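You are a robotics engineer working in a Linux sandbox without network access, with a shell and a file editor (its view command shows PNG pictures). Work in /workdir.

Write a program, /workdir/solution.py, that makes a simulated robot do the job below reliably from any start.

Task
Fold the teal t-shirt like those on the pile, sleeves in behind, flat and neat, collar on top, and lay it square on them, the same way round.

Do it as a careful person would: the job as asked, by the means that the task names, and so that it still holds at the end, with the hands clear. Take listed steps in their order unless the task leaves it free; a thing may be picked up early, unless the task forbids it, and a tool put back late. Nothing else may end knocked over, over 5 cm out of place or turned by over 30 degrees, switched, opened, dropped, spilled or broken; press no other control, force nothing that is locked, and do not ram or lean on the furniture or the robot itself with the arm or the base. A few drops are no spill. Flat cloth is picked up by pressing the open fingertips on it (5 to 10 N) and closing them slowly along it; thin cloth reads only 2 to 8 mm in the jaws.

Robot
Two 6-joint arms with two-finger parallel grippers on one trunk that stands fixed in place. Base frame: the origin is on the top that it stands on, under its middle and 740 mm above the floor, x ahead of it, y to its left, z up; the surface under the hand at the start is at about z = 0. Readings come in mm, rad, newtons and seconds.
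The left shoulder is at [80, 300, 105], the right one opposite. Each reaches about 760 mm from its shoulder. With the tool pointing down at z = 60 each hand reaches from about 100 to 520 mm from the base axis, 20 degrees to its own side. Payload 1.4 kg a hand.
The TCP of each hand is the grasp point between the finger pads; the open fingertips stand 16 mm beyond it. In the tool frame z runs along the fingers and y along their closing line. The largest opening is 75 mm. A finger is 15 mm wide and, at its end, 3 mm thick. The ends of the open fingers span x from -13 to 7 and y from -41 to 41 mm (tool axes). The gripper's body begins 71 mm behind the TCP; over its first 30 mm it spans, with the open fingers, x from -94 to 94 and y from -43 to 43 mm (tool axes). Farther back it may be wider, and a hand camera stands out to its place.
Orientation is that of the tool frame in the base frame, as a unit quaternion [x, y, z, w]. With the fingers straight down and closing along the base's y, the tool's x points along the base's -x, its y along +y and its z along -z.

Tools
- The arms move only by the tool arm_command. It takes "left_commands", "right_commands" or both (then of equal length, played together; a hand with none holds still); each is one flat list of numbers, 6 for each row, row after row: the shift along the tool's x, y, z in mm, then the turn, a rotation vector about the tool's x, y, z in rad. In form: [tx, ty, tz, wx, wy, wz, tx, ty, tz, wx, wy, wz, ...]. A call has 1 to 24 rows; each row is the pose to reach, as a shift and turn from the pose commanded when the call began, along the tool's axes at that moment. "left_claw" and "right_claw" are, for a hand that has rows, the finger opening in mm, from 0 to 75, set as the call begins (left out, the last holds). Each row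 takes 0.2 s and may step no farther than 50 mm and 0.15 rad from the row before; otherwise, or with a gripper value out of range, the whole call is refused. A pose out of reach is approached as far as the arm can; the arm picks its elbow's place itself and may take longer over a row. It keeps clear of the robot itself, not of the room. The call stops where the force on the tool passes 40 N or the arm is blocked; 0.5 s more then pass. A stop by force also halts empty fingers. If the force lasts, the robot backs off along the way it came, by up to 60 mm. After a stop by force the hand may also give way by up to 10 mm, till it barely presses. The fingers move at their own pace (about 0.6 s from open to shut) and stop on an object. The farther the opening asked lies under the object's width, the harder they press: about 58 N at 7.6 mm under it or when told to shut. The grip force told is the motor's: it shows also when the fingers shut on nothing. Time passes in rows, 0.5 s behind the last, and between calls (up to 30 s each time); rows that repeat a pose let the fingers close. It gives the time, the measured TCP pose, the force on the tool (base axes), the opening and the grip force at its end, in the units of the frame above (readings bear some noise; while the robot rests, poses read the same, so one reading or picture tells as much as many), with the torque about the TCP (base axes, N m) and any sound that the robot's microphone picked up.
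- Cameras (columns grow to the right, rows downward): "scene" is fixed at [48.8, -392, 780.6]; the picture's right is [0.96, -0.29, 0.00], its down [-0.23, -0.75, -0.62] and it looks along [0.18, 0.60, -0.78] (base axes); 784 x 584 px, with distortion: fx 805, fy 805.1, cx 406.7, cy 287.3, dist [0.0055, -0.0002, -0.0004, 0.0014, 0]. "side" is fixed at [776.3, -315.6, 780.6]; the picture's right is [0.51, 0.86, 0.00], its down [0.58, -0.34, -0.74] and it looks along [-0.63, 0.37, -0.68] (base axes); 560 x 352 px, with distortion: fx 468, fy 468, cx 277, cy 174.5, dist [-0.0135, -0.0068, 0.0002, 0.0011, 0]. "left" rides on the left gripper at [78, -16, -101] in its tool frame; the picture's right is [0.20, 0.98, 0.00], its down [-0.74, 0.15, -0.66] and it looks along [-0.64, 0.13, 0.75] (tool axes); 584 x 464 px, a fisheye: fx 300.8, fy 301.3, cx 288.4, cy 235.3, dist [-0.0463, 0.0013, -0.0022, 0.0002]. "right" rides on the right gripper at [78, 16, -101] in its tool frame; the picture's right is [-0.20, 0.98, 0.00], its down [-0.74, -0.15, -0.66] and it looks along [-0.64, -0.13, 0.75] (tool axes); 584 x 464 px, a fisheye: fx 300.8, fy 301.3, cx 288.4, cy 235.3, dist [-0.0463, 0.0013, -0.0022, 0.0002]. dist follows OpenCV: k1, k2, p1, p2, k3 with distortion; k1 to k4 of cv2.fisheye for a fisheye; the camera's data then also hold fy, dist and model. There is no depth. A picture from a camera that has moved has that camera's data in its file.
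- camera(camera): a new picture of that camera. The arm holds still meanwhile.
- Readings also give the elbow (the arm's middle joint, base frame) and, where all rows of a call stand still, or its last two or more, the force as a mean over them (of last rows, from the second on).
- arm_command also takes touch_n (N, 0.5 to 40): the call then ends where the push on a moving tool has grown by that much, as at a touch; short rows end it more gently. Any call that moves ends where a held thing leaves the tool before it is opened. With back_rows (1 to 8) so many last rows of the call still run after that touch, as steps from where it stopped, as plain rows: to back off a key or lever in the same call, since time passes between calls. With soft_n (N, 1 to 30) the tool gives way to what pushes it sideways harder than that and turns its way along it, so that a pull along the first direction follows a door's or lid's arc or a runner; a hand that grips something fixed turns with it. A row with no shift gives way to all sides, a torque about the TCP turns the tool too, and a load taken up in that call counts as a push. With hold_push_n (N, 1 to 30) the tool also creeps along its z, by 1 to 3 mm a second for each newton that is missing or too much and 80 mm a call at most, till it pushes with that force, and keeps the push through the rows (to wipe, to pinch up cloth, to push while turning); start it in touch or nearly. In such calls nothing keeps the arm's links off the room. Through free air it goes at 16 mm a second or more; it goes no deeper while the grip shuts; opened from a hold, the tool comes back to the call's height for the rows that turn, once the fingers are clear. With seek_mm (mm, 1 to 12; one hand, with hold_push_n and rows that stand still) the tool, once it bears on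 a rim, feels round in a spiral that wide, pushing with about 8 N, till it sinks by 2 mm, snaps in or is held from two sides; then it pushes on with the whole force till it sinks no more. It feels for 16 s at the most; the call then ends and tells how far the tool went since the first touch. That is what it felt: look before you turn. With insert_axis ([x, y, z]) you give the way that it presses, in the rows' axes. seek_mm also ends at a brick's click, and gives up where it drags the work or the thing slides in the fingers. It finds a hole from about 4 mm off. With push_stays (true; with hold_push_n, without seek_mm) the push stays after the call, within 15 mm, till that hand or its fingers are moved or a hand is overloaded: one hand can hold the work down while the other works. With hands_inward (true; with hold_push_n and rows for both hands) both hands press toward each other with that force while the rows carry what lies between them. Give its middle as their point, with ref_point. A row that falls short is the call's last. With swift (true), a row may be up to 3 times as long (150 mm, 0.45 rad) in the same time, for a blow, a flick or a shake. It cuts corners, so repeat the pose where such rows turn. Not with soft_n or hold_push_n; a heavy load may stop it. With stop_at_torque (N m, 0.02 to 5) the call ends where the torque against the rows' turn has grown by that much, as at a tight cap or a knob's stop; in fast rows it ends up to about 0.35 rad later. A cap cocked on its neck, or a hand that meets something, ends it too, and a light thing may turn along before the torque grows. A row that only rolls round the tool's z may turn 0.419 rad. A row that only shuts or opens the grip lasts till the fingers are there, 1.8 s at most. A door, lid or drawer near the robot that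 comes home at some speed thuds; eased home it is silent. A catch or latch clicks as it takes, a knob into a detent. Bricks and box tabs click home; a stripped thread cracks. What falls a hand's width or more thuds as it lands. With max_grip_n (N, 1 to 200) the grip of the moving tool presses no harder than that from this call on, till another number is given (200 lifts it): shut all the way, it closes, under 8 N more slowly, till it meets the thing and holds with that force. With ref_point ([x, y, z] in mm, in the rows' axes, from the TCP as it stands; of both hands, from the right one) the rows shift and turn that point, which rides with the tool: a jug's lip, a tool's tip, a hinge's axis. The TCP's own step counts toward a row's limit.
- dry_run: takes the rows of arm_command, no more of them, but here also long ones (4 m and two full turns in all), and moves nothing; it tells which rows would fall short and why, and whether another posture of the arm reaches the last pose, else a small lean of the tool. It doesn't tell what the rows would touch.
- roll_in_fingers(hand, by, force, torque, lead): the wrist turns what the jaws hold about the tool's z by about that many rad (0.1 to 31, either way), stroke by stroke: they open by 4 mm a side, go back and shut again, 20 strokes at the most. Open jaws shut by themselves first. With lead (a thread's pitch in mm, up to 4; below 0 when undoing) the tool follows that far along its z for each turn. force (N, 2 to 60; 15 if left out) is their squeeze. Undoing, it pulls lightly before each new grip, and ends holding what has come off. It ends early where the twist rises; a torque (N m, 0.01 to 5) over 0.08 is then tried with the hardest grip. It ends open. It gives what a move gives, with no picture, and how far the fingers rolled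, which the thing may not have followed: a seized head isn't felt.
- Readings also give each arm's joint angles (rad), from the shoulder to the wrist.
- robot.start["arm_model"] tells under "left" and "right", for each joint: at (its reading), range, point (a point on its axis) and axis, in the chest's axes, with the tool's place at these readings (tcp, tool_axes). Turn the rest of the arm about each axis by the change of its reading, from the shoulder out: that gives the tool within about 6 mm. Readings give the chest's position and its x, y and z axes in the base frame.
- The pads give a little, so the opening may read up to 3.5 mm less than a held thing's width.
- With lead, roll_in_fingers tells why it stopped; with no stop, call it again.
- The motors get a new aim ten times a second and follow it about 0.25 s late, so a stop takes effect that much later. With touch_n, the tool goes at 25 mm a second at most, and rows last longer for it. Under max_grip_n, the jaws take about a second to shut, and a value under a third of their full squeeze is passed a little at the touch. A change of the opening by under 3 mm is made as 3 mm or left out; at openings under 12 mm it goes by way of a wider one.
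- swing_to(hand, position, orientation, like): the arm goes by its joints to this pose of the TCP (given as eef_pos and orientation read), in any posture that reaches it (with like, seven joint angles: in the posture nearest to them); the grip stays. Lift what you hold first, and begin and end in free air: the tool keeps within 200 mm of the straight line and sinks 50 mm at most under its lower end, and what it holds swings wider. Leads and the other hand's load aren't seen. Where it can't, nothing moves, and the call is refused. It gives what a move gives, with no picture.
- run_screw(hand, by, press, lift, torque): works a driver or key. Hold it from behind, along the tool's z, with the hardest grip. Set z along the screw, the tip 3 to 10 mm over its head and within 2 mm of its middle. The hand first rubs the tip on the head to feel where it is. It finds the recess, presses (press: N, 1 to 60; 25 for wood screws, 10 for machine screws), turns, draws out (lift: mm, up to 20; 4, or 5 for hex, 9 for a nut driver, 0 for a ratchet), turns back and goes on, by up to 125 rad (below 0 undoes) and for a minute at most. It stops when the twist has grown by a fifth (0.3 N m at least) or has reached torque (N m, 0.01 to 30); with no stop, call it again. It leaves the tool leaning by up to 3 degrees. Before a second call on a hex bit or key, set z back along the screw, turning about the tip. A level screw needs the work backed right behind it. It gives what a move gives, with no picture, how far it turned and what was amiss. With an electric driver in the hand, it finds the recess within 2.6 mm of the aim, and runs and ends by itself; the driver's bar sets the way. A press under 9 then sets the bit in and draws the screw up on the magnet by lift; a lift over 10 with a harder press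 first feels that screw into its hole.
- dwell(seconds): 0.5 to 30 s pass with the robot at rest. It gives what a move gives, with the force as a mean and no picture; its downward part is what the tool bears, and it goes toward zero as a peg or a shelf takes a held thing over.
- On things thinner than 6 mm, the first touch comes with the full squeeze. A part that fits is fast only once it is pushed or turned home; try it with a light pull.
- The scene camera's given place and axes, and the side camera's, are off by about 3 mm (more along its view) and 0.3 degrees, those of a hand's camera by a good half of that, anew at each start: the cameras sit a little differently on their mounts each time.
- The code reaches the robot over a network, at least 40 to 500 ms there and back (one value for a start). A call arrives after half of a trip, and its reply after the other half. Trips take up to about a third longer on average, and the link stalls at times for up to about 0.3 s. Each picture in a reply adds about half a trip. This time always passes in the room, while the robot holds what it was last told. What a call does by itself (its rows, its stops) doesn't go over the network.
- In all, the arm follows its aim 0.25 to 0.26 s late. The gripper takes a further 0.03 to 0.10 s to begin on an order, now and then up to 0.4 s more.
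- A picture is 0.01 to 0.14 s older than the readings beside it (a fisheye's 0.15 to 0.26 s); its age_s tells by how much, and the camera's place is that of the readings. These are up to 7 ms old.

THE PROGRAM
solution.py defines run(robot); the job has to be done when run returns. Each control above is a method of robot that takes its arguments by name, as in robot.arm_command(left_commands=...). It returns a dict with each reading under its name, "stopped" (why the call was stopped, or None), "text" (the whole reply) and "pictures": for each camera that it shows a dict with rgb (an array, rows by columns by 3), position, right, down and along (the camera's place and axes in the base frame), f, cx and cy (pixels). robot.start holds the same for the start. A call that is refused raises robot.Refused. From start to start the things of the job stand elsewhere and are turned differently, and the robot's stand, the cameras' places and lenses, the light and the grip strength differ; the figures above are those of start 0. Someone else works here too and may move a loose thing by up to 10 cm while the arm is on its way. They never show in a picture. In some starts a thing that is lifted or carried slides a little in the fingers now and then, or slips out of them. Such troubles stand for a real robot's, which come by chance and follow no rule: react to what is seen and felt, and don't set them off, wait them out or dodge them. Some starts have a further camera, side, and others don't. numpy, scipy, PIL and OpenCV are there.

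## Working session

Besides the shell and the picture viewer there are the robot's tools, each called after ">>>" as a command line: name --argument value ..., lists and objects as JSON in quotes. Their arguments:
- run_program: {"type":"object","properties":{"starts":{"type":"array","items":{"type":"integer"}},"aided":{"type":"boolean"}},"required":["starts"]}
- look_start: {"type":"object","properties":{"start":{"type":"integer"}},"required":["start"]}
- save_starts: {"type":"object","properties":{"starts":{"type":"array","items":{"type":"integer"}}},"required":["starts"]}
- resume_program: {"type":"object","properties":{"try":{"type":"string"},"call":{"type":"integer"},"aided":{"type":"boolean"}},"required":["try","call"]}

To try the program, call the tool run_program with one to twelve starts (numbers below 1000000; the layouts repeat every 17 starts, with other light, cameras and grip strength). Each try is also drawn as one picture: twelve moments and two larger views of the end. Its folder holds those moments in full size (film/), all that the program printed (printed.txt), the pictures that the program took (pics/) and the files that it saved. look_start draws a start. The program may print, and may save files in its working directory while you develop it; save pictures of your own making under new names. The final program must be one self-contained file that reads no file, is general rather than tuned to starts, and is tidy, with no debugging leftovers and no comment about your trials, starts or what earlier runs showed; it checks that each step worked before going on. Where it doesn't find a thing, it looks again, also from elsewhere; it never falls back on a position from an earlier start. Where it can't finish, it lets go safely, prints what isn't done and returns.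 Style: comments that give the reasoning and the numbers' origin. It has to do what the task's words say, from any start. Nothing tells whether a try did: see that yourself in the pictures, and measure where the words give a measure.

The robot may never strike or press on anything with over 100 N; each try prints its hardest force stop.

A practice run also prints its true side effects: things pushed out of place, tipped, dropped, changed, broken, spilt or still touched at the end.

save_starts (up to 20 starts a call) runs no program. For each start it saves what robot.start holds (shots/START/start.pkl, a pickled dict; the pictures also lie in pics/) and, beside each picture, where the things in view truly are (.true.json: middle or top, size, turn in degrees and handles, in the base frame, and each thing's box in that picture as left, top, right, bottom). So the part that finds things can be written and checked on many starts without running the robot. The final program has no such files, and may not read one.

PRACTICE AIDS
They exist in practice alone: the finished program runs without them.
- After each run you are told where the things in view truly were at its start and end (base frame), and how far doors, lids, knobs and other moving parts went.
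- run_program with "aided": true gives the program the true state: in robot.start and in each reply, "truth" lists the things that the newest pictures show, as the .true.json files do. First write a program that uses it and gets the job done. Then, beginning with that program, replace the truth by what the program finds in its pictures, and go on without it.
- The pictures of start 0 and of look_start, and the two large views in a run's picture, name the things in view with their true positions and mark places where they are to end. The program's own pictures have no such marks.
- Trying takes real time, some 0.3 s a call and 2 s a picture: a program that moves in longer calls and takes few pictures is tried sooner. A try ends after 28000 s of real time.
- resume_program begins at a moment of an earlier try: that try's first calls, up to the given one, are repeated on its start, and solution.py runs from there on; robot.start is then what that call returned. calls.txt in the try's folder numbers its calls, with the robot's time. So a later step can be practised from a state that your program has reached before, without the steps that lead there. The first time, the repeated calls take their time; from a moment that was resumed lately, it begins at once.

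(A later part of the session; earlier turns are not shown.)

View /workdir/dev/v.png

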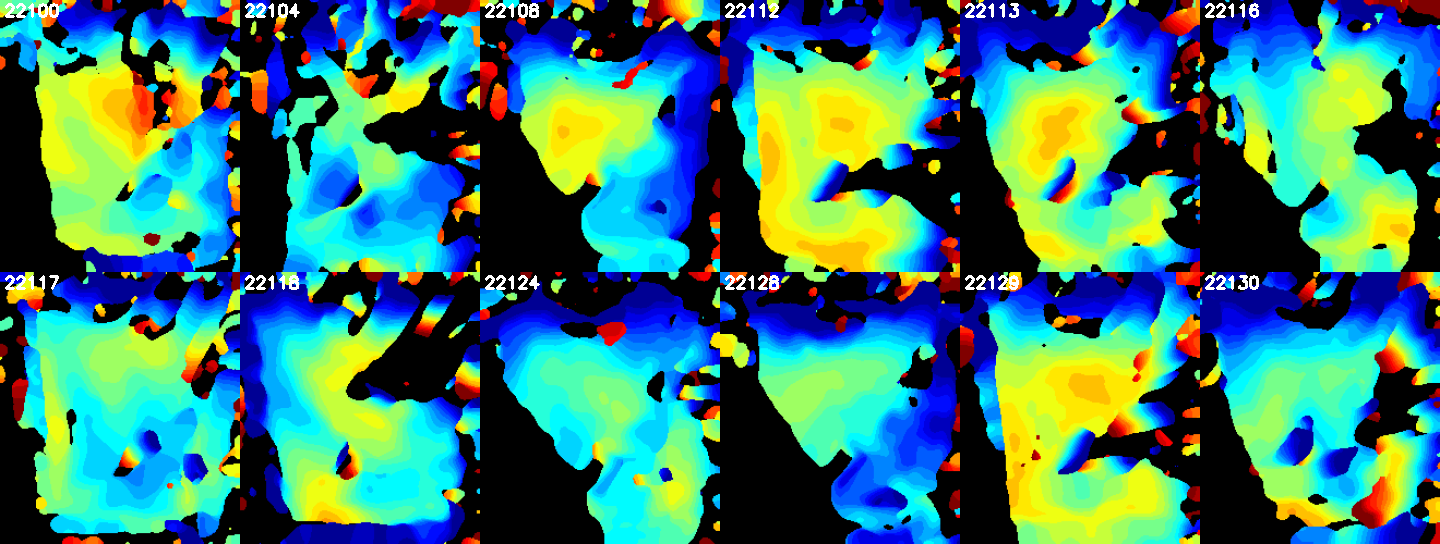

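```bash
cd /workdir/dev; cat p4_job.py; cat mk.sh; cat e32.py; cat p8_dev.py
```

```text
# ---------------------------------------------------------------- the job

# Poses for look_pose. The first three show the table's middle from postures as different as the
# folds will use, which is what the calibration needs; the others show it farther out.
FIRST_LOOKS = [(15, 330, 125, 35), (55, 170, 130, -35), (30, 400, 100, 10, 20)]
WIDER_LOOKS = [(25, 250, 220, 0, 20), (-20, 250, 220, 0, 10), (-60, 250, 220, 0, 10)]
TWO_PLIES = 2.3     # the jaws read under 2 mm on one ply of the shirt and 2.9 or more on both
EMPTY = 0.8         # and under this on none
TRIES = 3
BRUSH_US, BRUSH_Z = (45, -45), 62


class Job:
    def __init__(self, robot):
        self.bot = Robot(robot)
        self.arms = self.bot.arms
        self.folded = []        # the sides that lie folded under
        self.shirt = None       # the latest sighting of the shirt
        self.pile = None        # the pile's frame
        self.carrier = None     # the arm nearer to the pile
        self.holding = []       # the ways of the hands that hold cloth
        self.left_to_do = "the shirt is not folded and not on the pile"

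    # ---- looking

    def look_around(self, poses):
        views = []
        for pose in poses:
            self.bot.travel({h: look_pose(arm, *pose) for h, arm in self.arms.items()}, claws=dict.fromkeys(HANDS, 0))
            views += [self.bot.look(h) for h in HANDS]
        return views

    def look_down_on(self, arm, points, lowest=130):
        """One hand looks, with its fingers shut and the other hand out of the way."""
        goals = {h: other.park for h, other in self.arms.items()}
        self.bot.travel({**goals, arm.name: vantage(arm, np.array(points), lowest)}, claws=dict.fromkeys(HANDS, 0))
        return self.bot.look(arm.name)

    def find_shirt(self):
        """Find the spread shirt, and with its known outline calibrate the arms and cameras."""
        views = [View(picture, self.arms.get(camera)) for camera, picture in self.bot.reply["pictures"].items()]
        cameras = list(self.bot.reply["pictures"])
        for poses in (FIRST_LOOKS, FIRST_LOOKS + WIDER_LOOKS):
            views += self.look_around(poses)
            frame, cover = shirt_outline().find(views, rad(np.arange(0, 360, 5)))
            self.shirt = shirt_outline().fit(views, calibrate(views, self.arms, frame))
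            note("shirt", self.shirt.frame, cover * 100, self.shirt.match * 100); keep("first", views)  #dev
            if cover > 0.5 and self.shirt.match > 0.6:
                self.bot.mounts.update({c: view.own for c, view in zip(cameras, views) if c in self.bot.mounts})
                return views
            for arm in self.arms.values():
                arm.error = Arm.ERROR_MEAN.copy()
            cameras = list(self.bot.mounts)
            views = [self.bot.look(c) for c in cameras]
        raise GiveUp("no spread teal shirt was found")

    def survey(self, frame, states):
        """See where the shirt lies now, and in which of these states of folding. If it isn't
        plainly seen near the frame, look again where it seems to be, higher and with all cameras."""
        for attempt in range(TRIES):
            points = [frame.at(u, v, 10) for u in (95, 220, 345) for v in (-100, 0, 100)]
            views = [self.look_down_on(arm, points, 130 + 40 * attempt) for arm in self.arms.values()]
            views += [self.bot.look(c) for c in self.bot.mounts if attempt]
            sightings = []
            for folded in states:
                rough, cover = shirt_outline(folded).find(views, frame.yaw + rad(np.arange(-40, 41, 5)))
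                seen = shirt_outline(folded).fit(views, rough)
                sightings.append((seen.match * min(cover / 0.7, 1), seen, folded))
                note("  survey", folded, seen.frame, cover * 100, seen.match * 100, [seen.loose_corners(s)[:, 1].round() for s in folded])  #dev
            score, seen, folded = max(sightings, key=lambda s: s[0])
            keep("a%d" % (len(states[0]) - 1), views); picture("a%d" % (len(states[0]) - 1), views, seen.frame, (-60, 500), (-280, 280), 10); true_corners(self.bot, seen.frame)  #dev
            near = length(seen.frame.at(220, 0) - frame.at(220, 0)) < 60
            if score > (0.6 if near and attempt < TRIES - 1 else 0.45) and (near or attempt):
                self.shirt, self.folded = seen, folded
                return
            frame = seen.frame if score > 0.2 else frame
        raise GiveUp("the shirt no longer lies flat enough to be folded")

    def pile_in(self, views):
        """The pile's frame in these views, and whether it is sure. The collar's notch and the
        sloping shoulders tell its ends apart: the wrong way round misses by 1 mm more on average."""
        frame, cover = PILE.find(views, rad(np.arange(0, 180, 6)))
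        both = [PILE.fit(views, frame.moved(turn=turn)) for turn in (0, np.pi)]
        miss = [np.minimum(abs(seen.misses), 8).sum() / max(len(seen.misses), 1) for seen in both]
        seen = both[np.argmin(miss)]
        note("  pile", seen.frame, cover * 100, seen.match * 100, np.array(miss) * 10)  #dev
        if cover < 0.2:     # the print's yellow sun covers less than that
            return None, False
        return (seen.frame, abs(miss[0] - miss[1]) > 0.4) if seen.match > 0.7 else (frame, False)

    def pile_views(self, frame, z):
        """Two views from the carrying hand; what its fingers hide in one shows in the other."""
        return [self.look_down_on(self.carrier, [frame.at(u, v, z) for u, v in (
            (-125, -105), (125, 105), (0, 0), (125 * s, -105 * s), (125 * s, 0), (0, -105 * s))], 150) for s in (-1, 1)]

    def find_pile(self, guess):
        for _ in range(TRIES + 1):
            if guess is None:
                views = self.look_around(WIDER_LOOKS) + [self.bot.look(c) for c in self.bot.mounts]
                guess = self.pile_in(views)[0]
                continue
            self.carrier = min(self.arms.values(), key=lambda arm: length(arm.base - guess.origin))
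            frame, sure = self.pile_in(self.pile_views(guess, PILE_TOP))
            if sure and length(frame.origin - guess.origin) < 60:
                self.pile = frame
                return
            guess = frame
        raise GiveUp("the pile was not found")

    def shirt_moved(self, hands):
        """A last look before a pinch, for someone may have moved the shirt since the survey."""
        views = [self.bot.look(c) for c in (*hands, "scene")]
        seen = self.shirt.outline.stiff().fit(views, self.shirt.frame)
        note("  hover", seen.shift(self.shirt.frame), seen.match * 100, len(seen.misses), self.shirt.frame.local(seen.frame.at(206, 0)) - [206, 0], np.degrees(wrap(seen.frame.yaw - self.shirt.frame.yaw))); keep("hover%d" % len(self.folded), views); true_corners(self.bot, self.shirt.frame, "hov")  #dev
        return seen.match < 0.45 or seen.shift(self.shirt.frame) > 18

    # ---- handling cloth

    def plans(self, planner, count=4):
        """A planner's best plans; after those, plans that go nearer to the ends of the arms' reach."""
        for caution in (1.0, 0.5):
            for arm in self.arms.values():
                arm.caution = caution
            found = list(islice(planner(), count))
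            note("  plans", caution, len(found))  #dev
            for arm in self.arms.values():
                arm.caution = 1.0
            yield from found
        raise GiveUp("the hands can't reach all the places that the folds need")

    def approach(self, planner, opening):
        """Go to hover over the first plan's pinch that the robot's own check passes too."""
        for plan in self.plans(planner):
            there = self.bot.travel({w.name: hover(w.poses[0]) for w in plan}, claws={w.name: opening for w in plan})
            rows = {w.name: [w.arm.pressing(w.poses[0], 10), *map(w.arm.for_motors, w.poses[::len(w.poses) // 23 + 1])]
                    for w in plan}
            note(" plan", there, [(w.name, round(w.cost), w.poses[0][0].round().tolist(), round(np.degrees(bearing(-w.poses[0][1][:, 0]))), round(np.degrees(np.arccos(min(1, -w.poses[0][1][2, 2]))))) for w in plan])  #dev
            if there and "fall short" not in self.bot.robot.dry_run(**self.bot.commands(rows))["text"]:
                return plan

    def pinch(self, plan, opening, newtons):
        """Press the open fingertips on the cloth and shut them along it. A hand that gets less
        than the shirt's front and back tries again, pressing harder."""
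        todo, self.holding = list(plan), list(plan)
        for push in np.linspace(newtons, 10, TRIES):
            rows = self.bot.rows({w.name: [raised(w.poses[0], 18), raised(w.poses[0], 7)] for w in todo}, 20)
            for w in todo:
                above, pressing = rows[w.name][-1], w.arm.pressing(w.poses[0], push)
                rows[w.name] += [between(above, pressing, t) for t in (0.35, 0.7, 1)]
            if not self.bot.play(rows):
                break
            self.bot.hold(rows, claws=dict.fromkeys(rows, 0))
            note("   shut", [(w.name, (w.arm.pose[0] - w.poses[0][0]).round().tolist(), w.arm.gap, float(w.arm.force[2])) for w in todo])  #dev
            todo = [w for w in todo if w.arm.gap < TWO_PLIES]
            if not todo:
                return True
            self.bot.move({w.name: [raised(w.poses[0], 18)] for w in todo}, step=6,
                          claws={w.name: opening for w in todo}, rest=2)
        self.let_go()
        return False

    def follow(self, plan, first, last, step=32, rest=0):
        """Run the ways' poses first to last. True if that went through with the cloth still held."""
        whole = self.bot.move({w.name: w.poses[first:last] for w in plan}, step, rest=rest)
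        return whole and all(w.arm.gap > EMPTY for w in plan)

    def got_to(self, way, first, last):
        """The number of the pose at which a hand was stopped."""
        return first + int(np.argmin([length(p - way.arm.pose[0]) for p, _ in way.poses[first:last]]))

    def put_back(self, plan, last):
        """Lay the cloth down again along the way it came, so that it lies as it lay."""
        at = self.got_to(plan[0], 0, last)
        self.bot.move({w.name: w.poses[at:0:-1] + [raised(w.poses[0], 5)] for w in plan}, 32)
        self.let_go()

    def let_go(self, out=None):
        """Open just enough to free the cloth, since the fingers lie in its fold, and draw out."""
        claws = {w.name: 28 for w in self.holding if w.arm.gap < 28}
        out = out or {w.name: [hover(w.arm.pose)] for w in self.holding}
        self.holding = []
        self.bot.hold(out, claws)
        self.bot.move(out, 30)

    def lay_down(self, plan, first):
        """The way's end. A stop is no reason to leave the cloth in the air: it goes on from there."""
        if not self.follow(plan, first, -2):
            self.follow(plan, self.got_to(plan[0], first, -2), -2)
        note("   down", [(w.name, (w.arm.pose[0] - w.poses[-3][0]).round().tolist(), w.arm.gap) for w in plan], self.bot.reply["clock"])  #dev
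        self.let_go({w.name: w.poses[-2:] for w in plan})

    # ---- the steps

    def fold_side(self):
        frame, pinches = self.shirt.frame, SIDE_PINCHES.copy()
        if self.folded:
            # what the first side came out too wide or narrow, the second makes up for in part
            profile, side, goal = SECOND_SIDE, -self.folded[0], frame
            widths = abs(self.shirt.loose_corners(-side)[:, 1])
            pinches[:, 1] += np.clip(0.7 * (np.array(FOLDED)[:, 1] - widths), -8, 8)
        else:
            profile = FIRST_SIDE
            side, goal = next(self.plans(lambda: first_folds(self.arms, frame, self.pile, self.carrier), 1))
        note("side", side, (frame.local(goal.at(217, 0)) - [217, 0]).round(), np.degrees(wrap(goal.yaw - frame.yaw)), pinches[:, 1], self.bot.reply["clock"])  #dev
        plan = self.approach(lambda: side_folds(self.arms, profile, frame, side, goal, pinches), SIDE_OPENING)
        if self.shirt_moved(HANDS) or not self.pinch(plan, SIDE_OPENING, 7):
            return self.survey(frame, [self.folded])
        top = int(np.argmax([p[2] for p, _ in plan[1].poses])) + 1
        if not self.follow(plan, 1, top):
            self.put_back(plan, top)
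            return self.survey(frame, [self.folded])
        self.lay_down(plan, top)
        self.survey(goal, [self.folded + [side], self.folded])

    def carry(self):
        """Fold the strip in half on its way to the pile. True once it is let go there."""
        self.find_pile(self.pile)
        strip = self.shirt.axis()
        note("carry", strip, self.bot.reply["clock"])  #dev
        plan = self.approach(lambda: ([way] for way in Carry(self.carrier, self.pile).ways(strip)), Carry.OPENING)
        way = plan[0]
        note("   grip flip %d pitch %.0f" % (way.grip // 11 * 2 - 1, Carry.PITCHES[way.grip]), ' '.join('%d/%d' % x if x[1] else '%d' % x[0] for x in way.info))  #dev
        if self.shirt_moved([way.name]) or not self.pinch(plan, Carry.OPENING, 8):
            self.survey(strip, [self.folded])
            return False
        # the pauses and the slower rows let the hanging shirt's swing die down
        if not (self.follow(plan, 1, way.lifted, rest=2) and self.follow(plan, way.lifted, way.over, 22, rest=3)):
            self.put_back(plan, way.over)
            self.survey(strip, [self.folded])
            return False
        way = self.follow_pile(way, strip)
        self.lay_down([way], way.over)
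        return True

    def follow_pile(self, way, strip):
        """The pile shows beside the hanging shirt. If it has been moved, go on to its new place."""
        views = [self.bot.look(way.name), self.bot.look("scene")]
        seen = PILE.fit(views, self.pile)
        note("  over", self.pile.local(seen.frame.origin), np.degrees(seen.frame.yaw - self.pile.yaw), seen.match * 100, len(seen.misses)); keep("over", views)  #dev
        if seen.match > 0.5 and seen.shift(self.pile) < 20:
            return way
        rough, cover = PILE.find(views, self.pile.yaw + rad(np.arange(-40, 41, 5)))
        seen = PILE.fit(views, rough)
        if cover < 0.3 or seen.match < 0.6 or seen.shift(self.pile) < 20:
            return way
        self.pile = seen.frame
        for other in Carry(way.arm, self.pile).ways(strip):
            if other.grip == way.grip:
                self.follow([other], other.over - 1, other.over, 22, rest=3)
                return other
        self.put_back([way], way.over)
        raise GiveUp("the pile was moved out of the hand's reach")

    def stroke(self, u, start, end, z, newtons=0):
        """Draw the open fingertips across the packet, from one v to another; if that is in reach."""
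        arm = self.carrier
        try:
            way, = self.approach(lambda: stroke_ways(arm, self.pile.at(u, start, z), self.pile.at(u, end, z)), 75)
        except GiveUp:
            return
        aims = [arm.pressing(pose, newtons) for pose in way.poses]
        rows = self.bot.rows({arm.name: [raised(way.poses[0], 25), raised(way.poses[0], 8)]}, 20)[arm.name]
        steps = int(abs(end - start) / 8) + 1       # 40 mm a second
        rows += [between(*aims, t) for t in np.r_[0, np.linspace(0, 1, steps + 1), 1]]
        self.bot.play({arm.name: rows})
        note("  stroke", u, start, end, self.pile.local(arm.pose[0]).round(), arm.pose[0][2].round(), arm.force.round())  #dev
        self.bot.move({arm.name: [raised(arm.pose, 15), hover(arm.pose)]}, 20)

    def packet(self):
        """Look at the folded shirt on the pile."""
        views = self.pile_views(self.pile, 52)
        seen = PACKET.fit(views, self.pile)
        log_packet(self, views, seen)  #dev
        return seen

    def smooth(self):
        """Hanging from one pinch can leave a ridge along the packet. Brush it out towards both
        sides; if that has shifted an end of the packet, draw it back to the pile's middle."""
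        for u in BRUSH_US:
            self.packet()  #dev
            for side in (1, -1):
                self.stroke(u, 10 * side, 85 * side, BRUSH_Z)
        for _ in range(TRIES):
            seen = self.packet()
            u, off = max(((u, self.pile.local(seen.axis().at(1.5 * u, 0))[1]) for u in (45, -45)),
                         key=lambda end: abs(end[1]))
            if abs(off) < 8:
                return seen
            side = -np.sign(off)
            self.stroke(u, off + 45 * side, 53 * side, PILE_TOP + 10, 3)
        return self.packet()

    def faults(self, seen):
        """Print the packet's measures. Gives what is amiss by those of a neat fold."""
        corners = self.pile.local([seen.frame.at(u, v) for u, v in seen.outline.corners[:, :2]])
        low, high = corners.min(0), corners.max(0)
        edges = abs(np.r_[high - PILE_SIZE / 2, low + PILE_SIZE / 2]).max()
        collar = abs(seen.axis().local(seen.frame.at(PILE_SIZE[0] / 2, 0))[1])
        print("The packet measures %.0f by %.0f mm (the pile %.0f by %.0f)." % (*(high - low), *PILE_SIZE),
              "Its edges are within %.0f mm of the pile's, its collar %.0f mm off its middle." % (edges, collar))
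        checks = [(seen.match > 0.6, "the shirt does not lie as a smooth, square packet on the pile"),
                  (abs(high - low - PILE_SIZE).max() < 25, "the packet's size is over 25 mm from the pile's"),
                  (edges < 25, "an edge is over 25 mm from the pile's"),
                  (collar < 25, "the collar is not in the middle"),
                  (np.mean(seen.misses > 15) < 0.03, "cloth sticks out of the packet")]
        return [fault for good, fault in checks if not good]

    def work(self):
        views = self.find_shirt()
        self.find_pile(self.pile_in(views)[0])
        for _ in range(3 + TRIES):      # three steps, and some that have to be done again
            if len(self.folded) < 2:
                self.fold_side()
                self.left_to_do = "%d of 2 sides are folded, and the shirt is not on the pile" % len(self.folded)
            elif self.carry():
                self.left_to_do = "the shirt is laid on the pile but not checked"
                self.left_to_do = "; ".join(self.faults(self.smooth()))
                return
        raise GiveUp("the cloth could not be kept hold of")

    def finish(self):
        """Put down what is still held, and take the hands clear."""
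        if self.holding:
            self.bot.move({w.name: [w.arm.eased(raised(w.arm.pose, min(PILE_TOP + 30 - w.arm.pose[0][2], 0)))]
                           for w in self.holding}, 25)
            self.let_go()
        self.bot.travel({h: arm.eased(raised(arm.park, 70)) for h, arm in self.arms.items()})


def run(robot):
    begin(robot)  #dev
    job = Job(robot)
    try:
        job.work()
    except (GiveUp, robot.Refused) as reason:
        job.left_to_do += " (%s)" % reason
    finally:
        try:
            job.finish()
        except robot.Refused as reason:
            print("The hands could not be drawn back:", reason)
    print("Not done: " + job.left_to_do if job.left_to_do else "The shirt lies folded on the pile.")
# mk.sh NAME: development build with variants from NAME.py; mk.sh final: the clean program
cd /workdir
if [ "$1" = final ]; then cat dev/p[1-7]_*.py | grep -v '#dev' > solution.py; else cat dev/p[1-8]_*.py dev/$1.py > solution.py; fi
python3 -m py_compile solution.py && echo built; date
def vary(n):
    k=n//17%2
    globals()['BRUSH_Z']=[60,65][k]
    note('variant',BRUSH_Z)


import os, pickle, time
LOG=[]
def note(*a):
    print(*[np.round(x,1) if isinstance(x,(np.ndarray,float)) else x for x in a], flush=True)
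def variant():
    return int(os.getcwd().split('start')[-1].split('_')[0])
def keep(name,views): pickle.dump([(v.picture,v.camera()) for v in views],open(name+'.pkl','wb'))
def true_corners(bot,f,tag="own"):
    T={t['name']:t for t in (bot.seen or [])}; t=T.get('teal t-shirt'); y=T.get('folded yellow t-shirt')
    if t: note('   '+tag,f.local(np.array(t['own_corners'])).round().astype(int).tolist(),'z',[int(c[2]) for c in t['own_corners']],'neck',f.local(np.array(t['neck'])).round().astype(int),'top',t['top_z'],'pile',f.local(y['centre']).round() if y else '', t.get('size'), f.local(t['centre']).round() if 'centre' in t else '')
def picture(name,views,f,u,v,z,seen=None):
    im=topdown(views,f,u,v,z)
    if seen is not None:
        for a,b in PILE.points[::6,:2]: cv2.circle(im,(int(v[1]-b),int(u[1]-a)),0,(0,0,0),-1)
    cv2.imwrite(name+'.png',im)
def begin(robot):
    import sys; sys.stdout=open('log.txt','w')
    if 'vary' in globals(): vary(variant())
def topdown(views,frame,u=(-80,520),v=(-320,320),z=4,cell=1.):
    P=grid(frame,u,v,z,cell); tot=0; w=1e-9
    for vw in views:
        d=P-vw.camera()[0]; s=(d[...,2]**2/(d**2).sum(-1))**4/(d**2).sum(-1)*1e5*vw.picture['f']**2/9e4
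        ok=(vw.bright>150)&((abs(vw.green)>.04)|(vw.warm>.12)|((vw.bright>560)&bool(vw.arm)))
        k=(vw.sample(ok,P)*s)**2
        tot=tot+vw.sample(vw.picture['rgb'],P)*k[...,None]; w=w+k
    im=(tot/w[...,None]).astype('u1')[::-1,::-1,::-1].copy()
    for a in np.arange(np.ceil(u[0]/50)*50,u[1],50):
        for b in np.arange(np.ceil(v[0]/50)*50,v[1],50): cv2.drawMarker(im,(int((v[1]-b)/cell)-1,int((u[1]-a)/cell)-1),(255,255,255) if a and b else (0,0,255),0,5)
    return im
def log_packet(job,views,seen):
    i=job.looks=getattr(job,'looks',-1)+1; f=job.pile
    c=f.local([seen.frame.at(u,v) for u,v in seen.outline.corners[:,:2]]); low,high=c.min(0),c.max(0)
    for nm in ('end','end%d'%i): picture(nm,views,f,(-150,150),(-150,150),60,seen)
    keep('end%d'%i,views); true_corners(job.bot,f)
    loose=c[PACKET.corners[:,4]>0]
    note('PACKET',i,'u %.0f %.0f'%(low[0],high[0]),'shoulder %.0f %.0f near %.0f %.0f'%tuple(loose[[0,3,1,2],1]),'match %.0f'%(seen.match*100),'out',int(np.sum(seen.misses>15)),job.bot.reply['clock'])
```

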